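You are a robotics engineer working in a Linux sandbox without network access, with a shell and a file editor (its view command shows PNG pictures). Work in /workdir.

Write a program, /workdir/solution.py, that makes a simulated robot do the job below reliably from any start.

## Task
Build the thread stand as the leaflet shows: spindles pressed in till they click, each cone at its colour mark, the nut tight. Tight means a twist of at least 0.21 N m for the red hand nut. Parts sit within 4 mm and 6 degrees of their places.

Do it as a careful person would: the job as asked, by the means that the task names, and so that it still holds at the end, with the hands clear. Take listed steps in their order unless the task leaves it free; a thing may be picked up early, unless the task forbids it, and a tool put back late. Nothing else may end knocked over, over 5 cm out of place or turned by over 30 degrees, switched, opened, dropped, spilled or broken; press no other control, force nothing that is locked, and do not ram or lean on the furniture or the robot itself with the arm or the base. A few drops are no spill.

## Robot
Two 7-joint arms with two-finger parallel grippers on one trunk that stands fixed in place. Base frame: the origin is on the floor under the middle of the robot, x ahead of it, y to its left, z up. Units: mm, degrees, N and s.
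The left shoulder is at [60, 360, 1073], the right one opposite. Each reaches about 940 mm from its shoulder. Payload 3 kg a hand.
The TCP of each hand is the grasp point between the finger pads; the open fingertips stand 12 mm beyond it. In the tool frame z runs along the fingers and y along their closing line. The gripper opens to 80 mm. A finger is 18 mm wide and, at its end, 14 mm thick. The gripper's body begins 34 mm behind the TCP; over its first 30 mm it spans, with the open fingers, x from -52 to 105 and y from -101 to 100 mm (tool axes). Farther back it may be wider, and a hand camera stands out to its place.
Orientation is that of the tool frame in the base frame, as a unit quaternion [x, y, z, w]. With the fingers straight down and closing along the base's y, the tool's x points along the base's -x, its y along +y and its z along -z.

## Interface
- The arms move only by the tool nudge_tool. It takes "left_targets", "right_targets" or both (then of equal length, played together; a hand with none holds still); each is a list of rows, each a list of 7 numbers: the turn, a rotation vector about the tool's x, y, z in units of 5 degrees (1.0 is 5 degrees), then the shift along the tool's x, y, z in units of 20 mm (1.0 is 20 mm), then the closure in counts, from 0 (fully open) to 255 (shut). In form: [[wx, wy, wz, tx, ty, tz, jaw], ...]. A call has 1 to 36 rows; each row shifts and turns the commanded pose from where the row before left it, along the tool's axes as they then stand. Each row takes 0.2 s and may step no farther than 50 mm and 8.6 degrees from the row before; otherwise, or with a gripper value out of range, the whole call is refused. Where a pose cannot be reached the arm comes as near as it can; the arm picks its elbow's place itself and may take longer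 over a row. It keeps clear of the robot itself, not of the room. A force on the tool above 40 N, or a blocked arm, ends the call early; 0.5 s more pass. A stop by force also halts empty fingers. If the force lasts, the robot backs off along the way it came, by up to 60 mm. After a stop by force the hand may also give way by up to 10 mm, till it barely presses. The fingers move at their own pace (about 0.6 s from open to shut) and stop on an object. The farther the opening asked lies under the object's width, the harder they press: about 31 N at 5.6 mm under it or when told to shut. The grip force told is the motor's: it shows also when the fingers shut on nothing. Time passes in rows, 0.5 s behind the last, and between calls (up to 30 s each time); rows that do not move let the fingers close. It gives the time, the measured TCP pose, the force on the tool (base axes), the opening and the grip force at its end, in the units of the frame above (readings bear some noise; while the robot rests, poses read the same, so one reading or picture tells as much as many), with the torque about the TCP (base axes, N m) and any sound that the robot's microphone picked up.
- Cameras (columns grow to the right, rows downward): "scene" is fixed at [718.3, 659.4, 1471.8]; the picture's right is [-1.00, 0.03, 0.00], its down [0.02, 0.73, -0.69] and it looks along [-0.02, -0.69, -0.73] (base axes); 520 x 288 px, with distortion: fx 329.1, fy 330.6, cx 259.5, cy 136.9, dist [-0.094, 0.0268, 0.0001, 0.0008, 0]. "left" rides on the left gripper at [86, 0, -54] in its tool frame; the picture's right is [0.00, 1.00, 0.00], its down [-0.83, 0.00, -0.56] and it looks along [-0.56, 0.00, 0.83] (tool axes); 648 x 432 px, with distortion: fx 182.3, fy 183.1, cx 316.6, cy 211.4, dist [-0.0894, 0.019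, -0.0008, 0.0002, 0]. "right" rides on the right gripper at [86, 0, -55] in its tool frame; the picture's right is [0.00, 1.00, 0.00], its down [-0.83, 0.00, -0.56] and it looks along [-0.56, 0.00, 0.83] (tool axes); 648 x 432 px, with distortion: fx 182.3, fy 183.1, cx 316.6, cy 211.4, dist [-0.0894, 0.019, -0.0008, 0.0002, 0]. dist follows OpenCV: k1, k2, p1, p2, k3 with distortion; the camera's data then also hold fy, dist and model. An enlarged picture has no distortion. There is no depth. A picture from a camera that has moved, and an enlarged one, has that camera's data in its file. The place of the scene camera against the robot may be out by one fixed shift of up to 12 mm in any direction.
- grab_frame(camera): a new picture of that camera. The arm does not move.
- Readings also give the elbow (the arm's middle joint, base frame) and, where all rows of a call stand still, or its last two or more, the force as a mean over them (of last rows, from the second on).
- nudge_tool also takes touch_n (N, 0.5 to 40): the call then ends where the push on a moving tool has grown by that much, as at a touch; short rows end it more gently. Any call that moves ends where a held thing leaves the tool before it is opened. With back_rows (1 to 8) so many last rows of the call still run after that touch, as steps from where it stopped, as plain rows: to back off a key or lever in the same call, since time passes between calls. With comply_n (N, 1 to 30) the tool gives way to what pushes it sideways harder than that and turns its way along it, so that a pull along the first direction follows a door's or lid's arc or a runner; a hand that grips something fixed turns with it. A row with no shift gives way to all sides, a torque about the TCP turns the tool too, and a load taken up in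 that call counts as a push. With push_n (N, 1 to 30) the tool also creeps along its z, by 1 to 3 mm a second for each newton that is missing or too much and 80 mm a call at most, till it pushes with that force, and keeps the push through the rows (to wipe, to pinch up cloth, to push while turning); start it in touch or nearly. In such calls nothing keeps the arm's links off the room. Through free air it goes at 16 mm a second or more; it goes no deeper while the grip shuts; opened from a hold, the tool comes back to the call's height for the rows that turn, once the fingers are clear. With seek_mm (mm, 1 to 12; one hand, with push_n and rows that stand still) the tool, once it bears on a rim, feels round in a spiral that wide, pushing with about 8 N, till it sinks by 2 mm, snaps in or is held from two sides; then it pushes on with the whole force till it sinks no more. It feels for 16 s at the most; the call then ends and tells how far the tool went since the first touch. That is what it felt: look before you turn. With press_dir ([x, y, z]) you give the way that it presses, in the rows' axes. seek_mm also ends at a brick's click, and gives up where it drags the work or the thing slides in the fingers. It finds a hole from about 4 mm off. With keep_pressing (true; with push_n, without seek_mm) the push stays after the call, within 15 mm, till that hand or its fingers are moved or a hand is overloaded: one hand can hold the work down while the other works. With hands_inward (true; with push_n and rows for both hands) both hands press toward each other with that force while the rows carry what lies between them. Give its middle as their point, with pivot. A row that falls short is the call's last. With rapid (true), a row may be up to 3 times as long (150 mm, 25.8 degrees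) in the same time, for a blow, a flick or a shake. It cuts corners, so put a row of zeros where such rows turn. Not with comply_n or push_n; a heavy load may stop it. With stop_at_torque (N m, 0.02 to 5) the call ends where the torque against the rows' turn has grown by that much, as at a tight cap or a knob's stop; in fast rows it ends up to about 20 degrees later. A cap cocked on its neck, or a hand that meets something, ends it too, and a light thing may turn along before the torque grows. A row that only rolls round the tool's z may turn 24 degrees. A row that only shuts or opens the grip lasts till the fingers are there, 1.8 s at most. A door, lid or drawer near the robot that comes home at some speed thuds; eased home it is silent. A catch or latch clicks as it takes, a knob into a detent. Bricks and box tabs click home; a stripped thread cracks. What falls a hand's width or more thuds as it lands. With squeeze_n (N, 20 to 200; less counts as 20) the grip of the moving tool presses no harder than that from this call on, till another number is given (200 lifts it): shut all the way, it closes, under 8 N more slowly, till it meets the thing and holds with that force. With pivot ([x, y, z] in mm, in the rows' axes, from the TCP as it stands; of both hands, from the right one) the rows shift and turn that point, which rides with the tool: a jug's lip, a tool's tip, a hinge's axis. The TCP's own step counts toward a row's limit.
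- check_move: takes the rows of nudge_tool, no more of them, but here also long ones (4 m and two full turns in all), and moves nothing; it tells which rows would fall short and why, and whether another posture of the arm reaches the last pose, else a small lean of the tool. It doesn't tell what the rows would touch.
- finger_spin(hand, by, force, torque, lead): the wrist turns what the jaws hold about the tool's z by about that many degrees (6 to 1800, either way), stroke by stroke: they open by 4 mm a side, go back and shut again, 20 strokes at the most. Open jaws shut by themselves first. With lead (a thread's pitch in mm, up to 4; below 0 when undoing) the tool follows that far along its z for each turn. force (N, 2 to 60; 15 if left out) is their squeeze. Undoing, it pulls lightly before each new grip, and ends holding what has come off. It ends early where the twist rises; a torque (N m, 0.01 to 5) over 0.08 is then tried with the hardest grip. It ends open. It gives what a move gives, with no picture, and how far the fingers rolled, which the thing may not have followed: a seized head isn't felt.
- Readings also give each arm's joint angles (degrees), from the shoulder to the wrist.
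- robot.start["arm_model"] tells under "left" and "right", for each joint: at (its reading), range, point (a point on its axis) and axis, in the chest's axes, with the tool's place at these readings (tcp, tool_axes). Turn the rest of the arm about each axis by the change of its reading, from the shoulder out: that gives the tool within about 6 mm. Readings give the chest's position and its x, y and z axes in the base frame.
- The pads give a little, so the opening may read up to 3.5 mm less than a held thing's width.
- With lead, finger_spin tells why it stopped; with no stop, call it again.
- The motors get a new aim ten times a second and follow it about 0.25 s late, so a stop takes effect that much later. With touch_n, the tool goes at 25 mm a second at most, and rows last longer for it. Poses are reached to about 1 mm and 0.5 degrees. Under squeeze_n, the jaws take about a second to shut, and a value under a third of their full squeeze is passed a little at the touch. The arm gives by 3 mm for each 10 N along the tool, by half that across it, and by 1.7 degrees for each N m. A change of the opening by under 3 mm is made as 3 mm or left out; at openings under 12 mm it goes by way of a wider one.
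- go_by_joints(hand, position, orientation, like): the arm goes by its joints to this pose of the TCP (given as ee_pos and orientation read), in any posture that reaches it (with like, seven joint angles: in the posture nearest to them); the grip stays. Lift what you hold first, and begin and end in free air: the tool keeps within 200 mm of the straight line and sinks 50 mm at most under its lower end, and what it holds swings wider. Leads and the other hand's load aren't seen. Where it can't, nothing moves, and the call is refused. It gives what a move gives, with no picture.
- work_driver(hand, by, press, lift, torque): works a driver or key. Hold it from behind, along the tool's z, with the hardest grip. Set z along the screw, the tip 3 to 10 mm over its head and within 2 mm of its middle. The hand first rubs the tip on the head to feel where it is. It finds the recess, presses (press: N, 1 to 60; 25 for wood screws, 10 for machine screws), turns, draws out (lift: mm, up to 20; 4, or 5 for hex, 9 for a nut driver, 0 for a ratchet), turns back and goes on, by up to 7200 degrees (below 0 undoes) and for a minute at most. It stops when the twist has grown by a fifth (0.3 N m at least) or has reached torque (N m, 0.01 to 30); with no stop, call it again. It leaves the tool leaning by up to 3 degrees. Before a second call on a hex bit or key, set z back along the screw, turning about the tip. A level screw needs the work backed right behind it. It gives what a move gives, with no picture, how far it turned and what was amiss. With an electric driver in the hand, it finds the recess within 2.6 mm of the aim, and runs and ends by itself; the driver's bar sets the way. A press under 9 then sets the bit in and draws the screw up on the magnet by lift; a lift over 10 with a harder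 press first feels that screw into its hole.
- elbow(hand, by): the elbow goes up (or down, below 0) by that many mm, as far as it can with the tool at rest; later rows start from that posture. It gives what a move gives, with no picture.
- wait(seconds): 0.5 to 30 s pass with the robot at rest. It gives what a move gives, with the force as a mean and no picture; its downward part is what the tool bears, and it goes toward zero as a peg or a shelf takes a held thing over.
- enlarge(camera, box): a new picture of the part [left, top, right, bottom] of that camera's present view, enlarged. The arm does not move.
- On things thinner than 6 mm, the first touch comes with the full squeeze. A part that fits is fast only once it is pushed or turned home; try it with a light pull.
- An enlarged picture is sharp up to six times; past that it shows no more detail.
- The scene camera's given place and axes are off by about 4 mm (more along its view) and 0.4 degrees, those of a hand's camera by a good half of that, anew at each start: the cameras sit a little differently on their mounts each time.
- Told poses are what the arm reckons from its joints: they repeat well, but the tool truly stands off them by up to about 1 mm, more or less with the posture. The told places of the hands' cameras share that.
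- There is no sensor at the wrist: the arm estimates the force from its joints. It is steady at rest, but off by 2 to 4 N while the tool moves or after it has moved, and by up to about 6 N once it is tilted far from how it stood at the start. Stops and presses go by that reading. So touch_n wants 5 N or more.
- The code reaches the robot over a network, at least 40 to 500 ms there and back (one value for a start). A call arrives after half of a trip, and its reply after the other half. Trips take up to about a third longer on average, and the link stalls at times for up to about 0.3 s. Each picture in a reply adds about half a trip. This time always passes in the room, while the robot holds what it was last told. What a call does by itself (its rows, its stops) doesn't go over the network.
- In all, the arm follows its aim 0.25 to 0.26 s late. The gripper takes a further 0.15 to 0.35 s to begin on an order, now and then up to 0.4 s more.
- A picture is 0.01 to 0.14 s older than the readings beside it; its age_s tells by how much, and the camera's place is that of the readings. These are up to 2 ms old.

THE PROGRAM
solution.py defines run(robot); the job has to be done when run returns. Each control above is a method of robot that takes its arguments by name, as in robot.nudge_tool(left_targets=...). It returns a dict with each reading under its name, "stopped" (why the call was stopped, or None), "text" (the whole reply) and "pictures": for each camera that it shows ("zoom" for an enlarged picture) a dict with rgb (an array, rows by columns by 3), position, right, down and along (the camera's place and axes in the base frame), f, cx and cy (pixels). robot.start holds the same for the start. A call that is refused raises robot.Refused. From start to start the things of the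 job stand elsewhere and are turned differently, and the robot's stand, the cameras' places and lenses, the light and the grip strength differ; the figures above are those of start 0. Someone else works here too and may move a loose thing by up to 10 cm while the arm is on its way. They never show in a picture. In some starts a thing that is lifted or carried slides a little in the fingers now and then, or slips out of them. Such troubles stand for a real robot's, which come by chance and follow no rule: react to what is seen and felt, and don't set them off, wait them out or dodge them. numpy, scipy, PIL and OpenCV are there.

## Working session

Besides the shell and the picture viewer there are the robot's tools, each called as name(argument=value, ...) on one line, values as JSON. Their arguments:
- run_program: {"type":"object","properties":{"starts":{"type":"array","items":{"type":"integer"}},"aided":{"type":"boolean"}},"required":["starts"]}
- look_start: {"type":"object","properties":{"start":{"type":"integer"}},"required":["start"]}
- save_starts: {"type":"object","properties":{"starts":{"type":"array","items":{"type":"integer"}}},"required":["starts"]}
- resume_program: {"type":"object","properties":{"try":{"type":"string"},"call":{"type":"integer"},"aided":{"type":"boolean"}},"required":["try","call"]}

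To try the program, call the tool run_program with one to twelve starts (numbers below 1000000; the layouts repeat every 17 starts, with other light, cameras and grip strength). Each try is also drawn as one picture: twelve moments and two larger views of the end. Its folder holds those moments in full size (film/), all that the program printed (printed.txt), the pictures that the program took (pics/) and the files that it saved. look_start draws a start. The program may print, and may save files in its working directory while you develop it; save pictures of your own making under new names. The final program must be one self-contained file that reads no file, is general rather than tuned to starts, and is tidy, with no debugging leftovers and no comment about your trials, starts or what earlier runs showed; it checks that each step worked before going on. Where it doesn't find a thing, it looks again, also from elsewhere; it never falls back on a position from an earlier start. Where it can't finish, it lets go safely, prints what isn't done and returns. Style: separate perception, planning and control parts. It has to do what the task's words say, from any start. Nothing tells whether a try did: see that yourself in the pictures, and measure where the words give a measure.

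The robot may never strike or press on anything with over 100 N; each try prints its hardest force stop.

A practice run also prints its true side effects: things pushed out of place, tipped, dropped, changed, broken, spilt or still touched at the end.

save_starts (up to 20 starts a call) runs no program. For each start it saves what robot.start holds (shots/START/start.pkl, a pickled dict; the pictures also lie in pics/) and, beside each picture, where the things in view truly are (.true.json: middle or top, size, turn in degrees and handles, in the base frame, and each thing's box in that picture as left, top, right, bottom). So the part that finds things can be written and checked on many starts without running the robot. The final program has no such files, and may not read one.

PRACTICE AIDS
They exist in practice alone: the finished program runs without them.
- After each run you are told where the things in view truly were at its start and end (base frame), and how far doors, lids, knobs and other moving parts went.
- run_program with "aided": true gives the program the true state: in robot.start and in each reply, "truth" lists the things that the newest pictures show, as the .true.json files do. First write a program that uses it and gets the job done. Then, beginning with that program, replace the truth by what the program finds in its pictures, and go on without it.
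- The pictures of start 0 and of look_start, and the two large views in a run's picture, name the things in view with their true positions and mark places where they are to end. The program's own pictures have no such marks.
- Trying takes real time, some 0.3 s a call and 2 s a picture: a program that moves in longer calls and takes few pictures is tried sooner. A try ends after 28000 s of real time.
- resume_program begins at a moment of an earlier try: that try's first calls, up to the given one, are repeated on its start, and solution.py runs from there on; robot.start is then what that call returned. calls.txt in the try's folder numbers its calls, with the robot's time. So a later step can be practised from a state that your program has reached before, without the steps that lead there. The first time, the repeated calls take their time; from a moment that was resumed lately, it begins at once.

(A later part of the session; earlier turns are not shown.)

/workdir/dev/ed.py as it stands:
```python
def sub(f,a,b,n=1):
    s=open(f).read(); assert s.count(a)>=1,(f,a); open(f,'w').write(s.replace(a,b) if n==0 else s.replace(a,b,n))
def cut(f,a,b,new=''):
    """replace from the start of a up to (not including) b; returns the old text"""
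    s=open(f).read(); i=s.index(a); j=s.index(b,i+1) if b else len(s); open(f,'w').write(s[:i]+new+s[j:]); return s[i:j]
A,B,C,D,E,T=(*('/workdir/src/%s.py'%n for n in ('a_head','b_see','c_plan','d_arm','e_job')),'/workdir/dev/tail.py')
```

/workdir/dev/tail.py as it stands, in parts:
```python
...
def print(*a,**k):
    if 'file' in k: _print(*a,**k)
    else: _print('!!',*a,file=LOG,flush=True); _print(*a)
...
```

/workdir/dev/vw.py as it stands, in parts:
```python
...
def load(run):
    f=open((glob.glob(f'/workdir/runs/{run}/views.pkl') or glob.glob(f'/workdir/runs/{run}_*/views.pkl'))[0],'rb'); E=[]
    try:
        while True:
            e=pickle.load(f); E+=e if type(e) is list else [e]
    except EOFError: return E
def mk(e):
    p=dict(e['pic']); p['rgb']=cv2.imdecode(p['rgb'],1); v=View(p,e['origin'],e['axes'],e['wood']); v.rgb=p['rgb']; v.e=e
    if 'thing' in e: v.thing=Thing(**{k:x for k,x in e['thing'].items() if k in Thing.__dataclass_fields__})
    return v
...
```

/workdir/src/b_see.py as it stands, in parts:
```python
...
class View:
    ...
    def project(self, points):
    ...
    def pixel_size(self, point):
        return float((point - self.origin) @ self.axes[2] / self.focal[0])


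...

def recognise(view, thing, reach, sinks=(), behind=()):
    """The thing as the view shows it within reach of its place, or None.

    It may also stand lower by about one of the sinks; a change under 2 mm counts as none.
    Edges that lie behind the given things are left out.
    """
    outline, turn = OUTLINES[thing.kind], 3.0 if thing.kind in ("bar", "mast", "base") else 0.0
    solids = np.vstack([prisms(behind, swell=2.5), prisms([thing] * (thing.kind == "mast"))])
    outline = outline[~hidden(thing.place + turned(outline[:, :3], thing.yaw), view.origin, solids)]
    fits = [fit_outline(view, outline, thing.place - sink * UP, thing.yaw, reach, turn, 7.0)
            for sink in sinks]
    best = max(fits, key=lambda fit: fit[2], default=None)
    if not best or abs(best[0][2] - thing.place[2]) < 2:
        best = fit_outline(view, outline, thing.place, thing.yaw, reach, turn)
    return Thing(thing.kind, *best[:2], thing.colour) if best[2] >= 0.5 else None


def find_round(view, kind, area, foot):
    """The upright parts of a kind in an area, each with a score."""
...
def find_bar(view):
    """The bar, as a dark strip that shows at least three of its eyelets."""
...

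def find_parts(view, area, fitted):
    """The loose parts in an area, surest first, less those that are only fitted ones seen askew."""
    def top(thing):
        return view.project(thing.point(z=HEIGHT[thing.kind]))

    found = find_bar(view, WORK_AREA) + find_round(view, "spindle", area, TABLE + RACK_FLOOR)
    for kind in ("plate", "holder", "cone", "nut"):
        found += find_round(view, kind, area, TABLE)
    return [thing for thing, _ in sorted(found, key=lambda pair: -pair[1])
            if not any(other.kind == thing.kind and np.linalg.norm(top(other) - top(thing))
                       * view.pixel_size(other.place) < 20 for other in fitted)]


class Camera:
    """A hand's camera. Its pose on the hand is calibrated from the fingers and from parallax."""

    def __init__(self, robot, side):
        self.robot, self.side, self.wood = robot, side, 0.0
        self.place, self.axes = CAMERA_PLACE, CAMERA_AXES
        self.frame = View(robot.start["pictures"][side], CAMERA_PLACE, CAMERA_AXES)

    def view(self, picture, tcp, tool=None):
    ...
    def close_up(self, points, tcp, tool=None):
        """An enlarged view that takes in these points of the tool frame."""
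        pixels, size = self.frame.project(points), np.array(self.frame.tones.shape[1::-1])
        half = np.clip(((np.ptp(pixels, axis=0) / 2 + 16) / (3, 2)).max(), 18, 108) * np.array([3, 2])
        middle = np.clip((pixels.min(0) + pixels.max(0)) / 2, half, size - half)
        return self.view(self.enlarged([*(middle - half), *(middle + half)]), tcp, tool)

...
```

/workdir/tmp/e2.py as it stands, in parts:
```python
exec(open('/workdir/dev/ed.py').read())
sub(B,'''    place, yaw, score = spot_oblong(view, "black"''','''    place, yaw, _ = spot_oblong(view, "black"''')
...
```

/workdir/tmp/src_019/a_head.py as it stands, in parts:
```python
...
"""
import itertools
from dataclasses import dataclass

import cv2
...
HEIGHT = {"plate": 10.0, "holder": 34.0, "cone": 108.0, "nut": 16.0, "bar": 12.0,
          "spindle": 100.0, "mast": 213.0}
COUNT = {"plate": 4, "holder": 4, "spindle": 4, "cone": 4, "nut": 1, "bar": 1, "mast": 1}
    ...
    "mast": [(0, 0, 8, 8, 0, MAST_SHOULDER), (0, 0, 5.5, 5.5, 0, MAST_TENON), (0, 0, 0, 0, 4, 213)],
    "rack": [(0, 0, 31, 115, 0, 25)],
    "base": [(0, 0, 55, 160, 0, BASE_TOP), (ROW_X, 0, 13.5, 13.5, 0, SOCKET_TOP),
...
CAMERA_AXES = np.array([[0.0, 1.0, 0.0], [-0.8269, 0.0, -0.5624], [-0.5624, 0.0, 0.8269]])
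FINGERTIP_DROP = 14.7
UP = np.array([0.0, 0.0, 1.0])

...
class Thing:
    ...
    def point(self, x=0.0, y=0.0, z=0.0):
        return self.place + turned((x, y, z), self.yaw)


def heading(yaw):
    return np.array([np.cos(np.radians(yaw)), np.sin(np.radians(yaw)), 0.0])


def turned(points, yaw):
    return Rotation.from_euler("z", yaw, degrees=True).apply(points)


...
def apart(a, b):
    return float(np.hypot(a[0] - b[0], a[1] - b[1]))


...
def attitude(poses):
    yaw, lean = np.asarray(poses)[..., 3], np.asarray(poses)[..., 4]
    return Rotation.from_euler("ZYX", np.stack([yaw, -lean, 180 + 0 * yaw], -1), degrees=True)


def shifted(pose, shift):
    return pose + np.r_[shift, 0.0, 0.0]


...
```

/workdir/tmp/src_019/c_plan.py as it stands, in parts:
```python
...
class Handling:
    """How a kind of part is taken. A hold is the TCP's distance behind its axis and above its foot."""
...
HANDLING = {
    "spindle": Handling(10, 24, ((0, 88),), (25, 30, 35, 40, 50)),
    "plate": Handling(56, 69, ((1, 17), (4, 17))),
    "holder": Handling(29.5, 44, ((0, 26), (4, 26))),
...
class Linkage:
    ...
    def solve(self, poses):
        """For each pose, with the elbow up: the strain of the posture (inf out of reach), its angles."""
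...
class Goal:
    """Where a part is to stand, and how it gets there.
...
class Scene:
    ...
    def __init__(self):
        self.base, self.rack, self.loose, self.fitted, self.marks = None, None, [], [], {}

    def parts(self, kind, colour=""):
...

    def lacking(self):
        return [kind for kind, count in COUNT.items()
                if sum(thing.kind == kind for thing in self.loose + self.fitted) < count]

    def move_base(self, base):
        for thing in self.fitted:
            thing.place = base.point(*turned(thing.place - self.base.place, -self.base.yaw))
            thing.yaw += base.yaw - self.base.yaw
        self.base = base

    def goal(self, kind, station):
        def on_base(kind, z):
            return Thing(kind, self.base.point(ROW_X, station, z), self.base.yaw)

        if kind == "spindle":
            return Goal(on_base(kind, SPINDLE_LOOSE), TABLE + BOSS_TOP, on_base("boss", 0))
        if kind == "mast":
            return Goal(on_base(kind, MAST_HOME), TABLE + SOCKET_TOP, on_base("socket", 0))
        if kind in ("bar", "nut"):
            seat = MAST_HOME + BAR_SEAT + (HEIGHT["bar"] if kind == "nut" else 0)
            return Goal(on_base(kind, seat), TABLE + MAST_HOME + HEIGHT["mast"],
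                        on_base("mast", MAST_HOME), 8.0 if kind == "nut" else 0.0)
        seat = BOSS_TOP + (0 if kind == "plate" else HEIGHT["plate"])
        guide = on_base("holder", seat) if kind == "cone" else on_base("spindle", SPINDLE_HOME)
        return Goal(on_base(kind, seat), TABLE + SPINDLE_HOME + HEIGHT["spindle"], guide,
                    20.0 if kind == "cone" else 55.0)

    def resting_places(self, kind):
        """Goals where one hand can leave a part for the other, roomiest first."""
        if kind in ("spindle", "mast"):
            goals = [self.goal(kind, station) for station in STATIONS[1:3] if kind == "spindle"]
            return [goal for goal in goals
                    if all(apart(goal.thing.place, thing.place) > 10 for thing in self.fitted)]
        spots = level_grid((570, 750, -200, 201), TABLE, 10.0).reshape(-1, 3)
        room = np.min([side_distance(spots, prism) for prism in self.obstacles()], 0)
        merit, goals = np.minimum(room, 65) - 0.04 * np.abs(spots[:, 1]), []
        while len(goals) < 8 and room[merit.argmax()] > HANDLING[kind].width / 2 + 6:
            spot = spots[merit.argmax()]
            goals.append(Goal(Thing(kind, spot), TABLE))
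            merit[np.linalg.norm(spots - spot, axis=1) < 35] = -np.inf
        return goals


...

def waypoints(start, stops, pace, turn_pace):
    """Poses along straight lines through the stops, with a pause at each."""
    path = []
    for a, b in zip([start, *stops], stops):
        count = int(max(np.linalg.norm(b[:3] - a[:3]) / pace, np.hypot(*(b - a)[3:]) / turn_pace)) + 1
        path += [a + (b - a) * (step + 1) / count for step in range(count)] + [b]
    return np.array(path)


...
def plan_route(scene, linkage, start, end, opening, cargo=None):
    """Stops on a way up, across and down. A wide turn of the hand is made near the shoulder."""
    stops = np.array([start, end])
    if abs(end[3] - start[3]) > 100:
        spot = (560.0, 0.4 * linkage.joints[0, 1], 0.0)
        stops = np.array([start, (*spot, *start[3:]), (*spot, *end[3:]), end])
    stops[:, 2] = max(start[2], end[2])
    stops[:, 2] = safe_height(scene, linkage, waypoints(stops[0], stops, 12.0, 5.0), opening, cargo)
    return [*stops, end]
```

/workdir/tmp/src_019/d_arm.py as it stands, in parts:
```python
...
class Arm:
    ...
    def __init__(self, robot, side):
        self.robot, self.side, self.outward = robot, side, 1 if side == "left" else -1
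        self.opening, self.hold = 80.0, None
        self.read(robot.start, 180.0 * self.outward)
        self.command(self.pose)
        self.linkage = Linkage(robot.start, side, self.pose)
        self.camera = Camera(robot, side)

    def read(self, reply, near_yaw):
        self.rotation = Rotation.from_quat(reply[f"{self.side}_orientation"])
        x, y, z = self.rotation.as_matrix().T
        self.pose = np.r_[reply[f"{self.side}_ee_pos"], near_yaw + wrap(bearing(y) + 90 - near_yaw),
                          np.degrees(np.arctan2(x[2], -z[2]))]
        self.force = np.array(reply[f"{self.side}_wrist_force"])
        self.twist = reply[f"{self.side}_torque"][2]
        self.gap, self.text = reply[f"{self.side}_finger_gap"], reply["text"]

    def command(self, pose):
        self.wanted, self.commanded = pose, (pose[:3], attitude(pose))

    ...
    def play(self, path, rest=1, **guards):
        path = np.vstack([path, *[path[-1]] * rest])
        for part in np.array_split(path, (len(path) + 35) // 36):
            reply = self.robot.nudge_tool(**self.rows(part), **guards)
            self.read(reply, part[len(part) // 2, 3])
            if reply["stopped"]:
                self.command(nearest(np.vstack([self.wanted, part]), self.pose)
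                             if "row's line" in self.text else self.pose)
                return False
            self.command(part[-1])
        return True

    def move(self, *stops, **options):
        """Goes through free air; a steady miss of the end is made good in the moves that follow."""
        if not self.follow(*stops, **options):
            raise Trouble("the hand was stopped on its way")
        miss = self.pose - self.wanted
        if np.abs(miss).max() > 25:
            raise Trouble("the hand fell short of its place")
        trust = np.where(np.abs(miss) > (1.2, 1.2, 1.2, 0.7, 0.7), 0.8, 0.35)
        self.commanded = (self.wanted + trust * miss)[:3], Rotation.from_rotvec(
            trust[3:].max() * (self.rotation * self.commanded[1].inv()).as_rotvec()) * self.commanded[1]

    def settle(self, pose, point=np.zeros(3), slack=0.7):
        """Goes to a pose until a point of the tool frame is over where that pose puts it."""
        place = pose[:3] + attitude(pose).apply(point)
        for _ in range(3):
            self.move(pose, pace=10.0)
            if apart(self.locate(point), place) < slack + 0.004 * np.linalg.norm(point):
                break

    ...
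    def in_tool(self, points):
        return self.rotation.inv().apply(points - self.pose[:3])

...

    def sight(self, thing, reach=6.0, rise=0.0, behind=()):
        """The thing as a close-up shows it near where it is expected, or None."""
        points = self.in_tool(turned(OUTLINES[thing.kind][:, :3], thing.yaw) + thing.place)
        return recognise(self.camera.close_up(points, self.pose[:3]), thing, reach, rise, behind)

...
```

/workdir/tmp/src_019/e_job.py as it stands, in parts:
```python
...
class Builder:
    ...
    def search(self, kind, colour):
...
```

View /workdir/tmp/m.png

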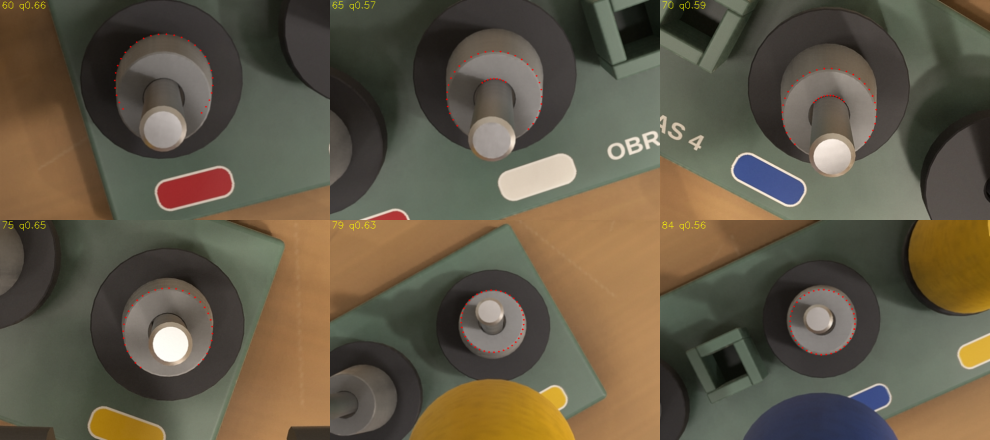

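```bash
cd /workdir && cat > tmp/q.py <<'E'
import sys; sys.argv=['x']
exec(open('/workdir/dev/vw.py').read())
_fo=fit_outline
def fit_outline(v,o,*x,**k):
    global LAST; r=_fo(v,o,*x,**k); LAST=(o,*r); return r
import collections
Q=collections.defaultdict(list)
for run in ('019_start6','019_start2','019_start7','019_start5','019_start1','019_start3'):
    out=[]
    for i,e in enumerate(load(run)):
        t=e.get('thing')
        if t and t['kind']=='holder' and t['place'][2]>770 and not e['rise']:
            v=mk(e); t=v.thing; sp=Thing('spindle',np.r_[t.place[:2],756.])
            r=recognise(v,sp,9.0)
            out.append('%d:q%.2f d%s'%(i,LAST[3],(LAST[1]-sp.place).round(1)[:2]))
    print(run,*out,sep='  ')
E
python3 tmp/q.py; grep -h "  see" runs/019*/log.txt | python3 -c "
import sys,re,collections,numpy as np
Q=collections.defaultdict(list)
for l in sys.stdin:
    m=re.match(r'  see \d+ (.*?) \[(.*?)\].* q (\S+)',l); p=np.array(m[2].split(),float); k=m[1].split()[-1] if 'foot' not in m[1] else m[1]
    Q[k,'held' if p[2]<100 else int(round(p[2]))].append(float(m[3]))
for k in sorted(Q,key=str): print(k,len(Q[k]),np.percentile(Q[k],[0,10,50]).round(2))"
```

```text
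019_start6  79:q0.62 d[1.7 0.2]  84:q0.68 d[2.1 0.8]
019_start2  73:q0.68 d[-0.4  0.3]  75:q0.68 d[-0.6  0.4]  80:q0.71 d[1.5 1.2]  85:q0.70 d[2.3 1.3]  90:q0.72 d[1.9 0.1]
019_start7  72:q0.72 d[ 1.9 -1.3]  77:q0.71 d[ 1.1 -1.7]  82:q0.71 d[ 1.4 -0.4]  87:q0.71 d[ 1.8 -2.6]
019_start5  72:q0.72 d[1.2 0.1]  77:q0.69 d[ 2.  -1.2]  82:q0.71 d[ 0.5 -0.4]  87:q0.74 d[ 2.  -0.2]
019_start1  72:q0.68 d[-1.4  0.9]  77:q0.72 d[0.7 0.8]  82:q0.70 d[3.4 1.1]  87:q0.75 d[1.5 0.8]
019_start3  86:q0.65 d[1.7 0.2]  91:q0.69 d[ 1.  -0.3]  96:q0.72 d[ 0.  -0.6]  101:q0.72 d[ 0.3 -0.7]
('bar', 'held') 6 [0.8  0.8  0.81]
('bar', 740) 8 [0.2  0.35 0.8 ]
('bar', 946) 5 [0.81 0.81 0.83]
('boss', 740) 34 [0.62 0.64 0.67]
('cone', 'held') 27 [0.55 0.55 0.62]
('cone', 740) 28 [0.72 0.76 0.78]
('cone', 782) 25 [0.75 0.76 0.83]
('holder', 'held') 28 [0.59 0.61 0.67]
('holder', 740) 30 [0.16 0.76 0.78]
('holder', 782) 55 [0.29 0.46 0.54]
('mast foot', 'held') 6 [0.66 0.67 0.72]
('mast', 'held') 6 [0.52 0.52 0.55]
('mast', 745) 6 [0.59 0.6  0.62]
('mast', 756) 12 [0.55 0.55 0.57]
('plate', 'held') 31 [0.66 0.71 0.78]
('plate', 740) 31 [0.74 0.75 0.79]
('plate', 772) 30 [0.67 0.7  0.74]
('socket', 740) 38 [0.59 0.62 0.66]
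('spindle foot', 'held') 1 [0.74 0.74 0.74]
('spindle', 'held') 34 [0.37 0.67 0.78]
('spindle', 745) 33 [0.59 0.69 0.73]
('spindle', 756) 91 [0.65 0.71 0.76]
('spindle', 763) 2 [0.75 0.75 0.76]
```

```bash
cd /workdir && cat > tmp/e3.py <<'E'
exec(open('/workdir/dev/ed.py').read())
# ---- perception
sub(B,"if best[2] >= 0.5 else None","if best[2] >= 0.45 else None")
cut(B,'def find_parts(','class Camera:','''def find_parts(view, area, fitted):
    """The loose parts in an area, surest first, less those that are only fitted ones seen askew."""
    def top(thing):
        return view.project(thing.point(z=HEIGHT[thing.kind]))

    kinds = [kind for kind in COUNT if sum(thing.kind == kind for thing in fitted) < COUNT[kind]]
    found = find_bar(view) if "bar" in kinds else []
    for kind in ("spindle", "plate", "holder", "cone", "nut"):
        if kind in kinds:
            found += find_round(view, kind, area, TABLE + RACK_FLOOR * (kind == "spindle"))
    return [thing for thing, _ in sorted(found, key=lambda pair: -pair[1])
            if not any(other.kind == thing.kind and np.linalg.norm(top(other) - top(thing))
                       * view.pixel_size(other.place) < 20 for other in fitted)]


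''')
# ---- planning
sub(C,'''Handling(10, 24, ((0, 88),), (25''','''Handling(10, 24, ((0, 76), (0, 88)), (25''')
sub(C,'''Handling(56, 69, ((1, 17), (4, 17)))''','''Handling(56, 69, ((1, 16.5), (4, 16.5)))''')
sub(C,'''        guide = on_base("holder", seat) if kind == "cone" else on_base("spindle", SPINDLE_HOME)
        return Goal(on_base(kind, seat), TABLE + SPINDLE_HOME + HEIGHT["spindle"], guide,
                    20.0 if kind == "cone" else 55.0)
''','''        return Goal(on_base(kind, seat), TABLE + SPINDLE_HOME + HEIGHT["spindle"],
                    on_base("spindle", SPINDLE_HOME), 20.0 if kind == "cone" else 55.0)
''')
sub(C,'''        self.base, self.rack, self.loose, self.fitted, self.marks = None, None, [], [], {}
''','''        self.base, self.rack, self.marks = None, None, {}
        self.loose, self.fitted, self.slots = [], [], []
''')
cut(C,'    def lacking(self):','    def move_base(')
cut(C,'''        """Goals where one hand can leave''','''        spots = level_grid''','''        """Goals where a part can be left for a new grip, roomiest first."""
        if kind in ("spindle", "mast"):
            goals = [self.goal(kind, station) for station in STATIONS[1:3] if kind == "spindle"]
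            goals += [Goal(Thing(kind, slot.place.copy(), slot.yaw), TABLE + HEIGHT["rack"])
                      for slot in self.slots if slot.kind == kind]
            return [goal for goal in goals if all(apart(goal.thing.place, thing.place) > 10
                                                  for thing in self.fitted + self.loose)]
''')
sub(A,'''"spindle": 100.0, "mast": 213.0}''','''"spindle": 100.0, "mast": 213.0, "rack": 25.0}''')
sub(A,'''"rack": [(0, 0, 31, 115, 0, 25)]''','''"rack": [(0, 0, 31, 115, 0, HEIGHT["rack"])]''')
sub(C,'''        path += [a + (b - a) * (step + 1) / count for step in range(count)] + [b]
    return np.array(path)''','''        path += [a] + [a + (b - a) * (step + 1) / count for step in range(count)]
    return np.array(path)''')
sub(C,'''    """Poses along straight lines through the stops, with a pause at each."""''','''    """Poses along straight lines through the stops, with a pause before each line."""''')
cut(C,'''    """Stops on a way up, across and down.''','''    stops[:, 2] = max(start[2], end[2])''','''    """Stops on a way up, across and down. A wide turn is made about a wrist that has room for it."""
    stops = np.array([start, end])
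    if abs(end[3] - start[3]) > 100:
        wrist = np.array([630.0, 0.55 * linkage.joints[0, 1], 0.0])
        turns = np.linspace(start, end, int(abs(end[3] - start[3]) / 45) + 2)[:, 3:]
        stops = np.array([start, *((*(wrist + WRIST_TO_TCP * np.sin(np.radians(lean)) * heading(yaw)),
                                    yaw, lean) for yaw, lean in turns), end])
''')
sub(A,"FINGERTIP_DROP = 14.7\n","FINGERTIP_DROP, WRIST_TO_TCP = 14.7, 300.0\n")
sub(C,'''def waypoints(''','''def overhead(place, height, yaw, lean):
    """The pose with the TCP at a height and the camera straight over a place."""
    pose = np.r_[place[:2], height, yaw, lean]
    return shifted(pose, -attitude(pose).apply(CAMERA_PLACE) * (1, 1, 0))


def waypoints(''')
# ---- arm
sub(D,'''        self.opening, self.hold = 80.0, None
''','''        self.opening, self.hold, self.clicked = 80.0, None, False
''')
sub(D,'''        self.gap, self.text = reply[f"{self.side}_finger_gap"], reply["text"]
''','''        self.gap, self.joints = reply[f"{self.side}_finger_gap"], reply[f"{self.side}_joint angles"]
        self.clicked |= bool(re.search("heard:.*(snap|click)", reply["text"]))
''')
sub(D,'''if "row's line" in self.text else''','''if "row's line" in reply["text"] else''')
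sub(A,"import itertools\n","import itertools\nimport re\n")
sub(D,'''        if np.abs(miss).max() > 25:''','''        if np.any(np.abs(miss) > (15, 15, 15, 5, 5)):''')
sub(D,'''    def settle(self''','''    def take_posture(self, pose):
        """Goes to a pose by the joints, in the posture that the plans count on."""
        angles = self.linkage.solve(pose[None])[1][0]
        self.read(self.robot.go_by_joints(hand=self.side, position=pose[:3].tolist(), like=angles.tolist(),
                                          orientation=attitude(pose).as_quat().tolist()), pose[3])
        self.command(pose)

    def settle(self''')
cut(D,'    def sight(self','',  '''    def sight(self, thing, reach=6.0, sinks=(), behind=()):
        """The thing as a close-up shows it near where it is expected, or None."""
        view = self.camera.close_up(self.in_tool(extent(thing, sinks)), self.pose[:3])
        return recognise(view, thing, reach, sinks, behind)

    def sight_held(self, thing, lean, reach, sinks=()):
        """The like for a held thing, in the frame of a hand at the origin with that lean."""
        tool = attitude((0, 0, 0, 0, lean))
        view = self.camera.close_up(tool.inv().apply(extent(thing, sinks)), np.zeros(3), tool.as_matrix())
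        return recognise(view, thing, reach, sinks)


''') if False else None
s=open(D).read(); s=s[:s.index('    def sight(self')]+'''    def sight(self, thing, reach=6.0, sinks=(), behind=()):
        """The thing as a close-up shows it near where it is expected, or None."""
        view = self.camera.close_up(self.in_tool(extent(thing, sinks)), self.pose[:3])
        return recognise(view, thing, reach, sinks, behind)

    def sight_held(self, thing, lean, reach, sinks=()):
        """The like for a held thing, in the frame of a hand at the origin with that lean."""
        tool = attitude((0, 0, 0, 0, lean))
        points = tool.inv().apply(extent(thing, sinks))
        return recognise(self.camera.close_up(points, np.zeros(3), tool.as_matrix()), thing, reach, sinks)


'''; open(D,'w').write(s)
sub(B,'def recognise(','''def extent(thing, sinks):
    """The points that a view must take in for recognising a thing."""
    points = turned(OUTLINES[thing.kind][:, :3], thing.yaw) + thing.place
    return np.vstack([points - sink * UP for sink in (0, *sinks)])


def recognise(''')
E
python3 tmp/e3.py && grep -n "def \|^class" src/c_plan.py | wc -l; grep -A60 "stroke\|twist" runs/017_start0/log.txt | head -5 | cut -c1-200; ls runs/017_start0; tail -25 runs/017_start0/log.txt | sed -E "s/  +/ /g" | cut -c1-170
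```

```text
33
calls.txt
film
film.png
log.txt
pics
printed.txt
solution.py
views.pkl
 46 l [809.9 12.7 975.5 40. 30.2] e [-0.1 -0.3 0.1 0.1 0.1] F [ 1. -0.9 1.3] T 0.08 g 42.2 
 47 l grip 0 29.1 [809.5 13.2 975.4 40.2 30.1] F [-0.7 -1.2 2.2] 
 T [([811.0, 14.0, 863.0], -92.0, 0), ([811.0, 14.0, 952.0], 88.0, 0), ([811.0, 14.0, 966.0], -140.0, 0)]
 49 l [809.8 12.9 975.5 30. 30.2] e [-0.4 0.3 -0.1 0.4 -0. ] F [ 0.1 0. -1. ] T 0.05 g 28.7 
 T [([811.0, 13.0, 862.0], -93.0, 0), ([811.0, 14.0, 952.0], 86.0, 0), ([811.0, 14.0, 966.0], -141.0, 0)]
 51 l [809.7 13.1 975.5 20. 30.2] e [-0.6 0.8 0.4 0.7 0.2] F [-0.6 -0.9 1.4] T 0.51 g 28.6 
 T [([811.0, 14.0, 863.0], -94.0, 0), ([811.0, 14.0, 952.0], 85.0, 0), ([811.0, 14.0, 966.0], -142.0, 0)]
 53 l [809.7 13.3 975.5 10. 30.2] e [-0.4 0.3 0.4 0.8 0.2] F [-1.6 -0.1 0.7] T 0.4 g 29.1 
 T [([811.0, 13.0, 862.0], -93.0, 0), ([811.0, 14.0, 952.0], 86.0, 0), ([811.0, 13.0, 966.0], -142.0, 0)]
 55 l [809.7 13.5 975.5 0. 30.2] e [-0.5 0.4 0.4 0.4 -0. ] F [-1.6 -1.8 0.3] T 0.22 g 28.9 
 T [([811.0, 13.0, 862.0], -93.0, 0), ([811.0, 14.0, 952.0], 86.0, 0), ([811.0, 13.0, 966.0], -142.0, 0)]
 57 l [809.7 13.8 975.5 -10. 30.2] e [-0.1 0. 0.1 1. 0.1] F [-1.6 -1.5 1.1] T 0.55 g 28.6 
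 T [([811.0, 13.0, 862.0], -94.0, 0), ([811.0, 14.0, 952.0], 85.0, 0), ([811.0, 13.0, 966.0], -143.0, 0)]
 59 l [809.8 14. 975.5 -20. 30.2] e [-0.5 0.1 0.1 0.7 0.3] F [ 0.1 -0.5 1.1] T 0.32 g 29.1 
 T [([811.0, 13.0, 863.0], -93.0, 0), ([811.0, 14.0, 952.0], 86.0, 0), ([810.0, 13.0, 966.0], -143.0, 0)]
 61 l [809.9 14.2 975.5 -30. 30.2] e [-0.1 0. 0.2 0.4 0.4] F [-2.3 -0.4 2.4] T 0.33 g 28.9 
 T [([811.0, 13.0, 862.0], -93.0, 0), ([811.0, 14.0, 952.0], 86.0, 0), ([811.0, 13.0, 966.0], -143.0, 0)]
 63 l [810.1 14.4 975.5 -40. 30.2] e [-0.3 0. 0.2 0.8 0.2] F [-0.7 0.6 1.5] T 0.56 g 28.4 
 T [([811.0, 13.0, 862.0], -94.0, 0), ([811.0, 14.0, 952.0], 85.0, 0), ([811.0, 13.0, 966.0], -144.0, 0)]
 65 l [810.3 14.5 975.5 -50. 30.2] e [-0.3 0.3 0.2 0.7 0.2] F [-0.2 -0.1 1.3] T 0.43 g 29.1 
 T [([811.0, 13.0, 862.0], -93.0, 0), ([811.0, 14.0, 952.0], 86.0, 0), ([811.0, 13.0, 966.0], -144.0, 0)]
 67 l grip 42 42.2 [810.2 14.9 975.6 -49.9 30.4] F [-0.2 0.1 1.4] 
 68 l [ 810.3 14.5 1005.6 -50. 30.2] e [-0.9 0.5 0.2 0.1 0.2] F [-0.7 -0.7 0.1] T 0.17 g 42.2 
 see 26 nut [811. 13.4 959. ] d [-0.1 0.4 -2.2] yaw 0.0 q 0.81 [([811.0, 13.0], [958.0, 974.0], -142.0, 0)]
END 69 1176.9 real 191
```

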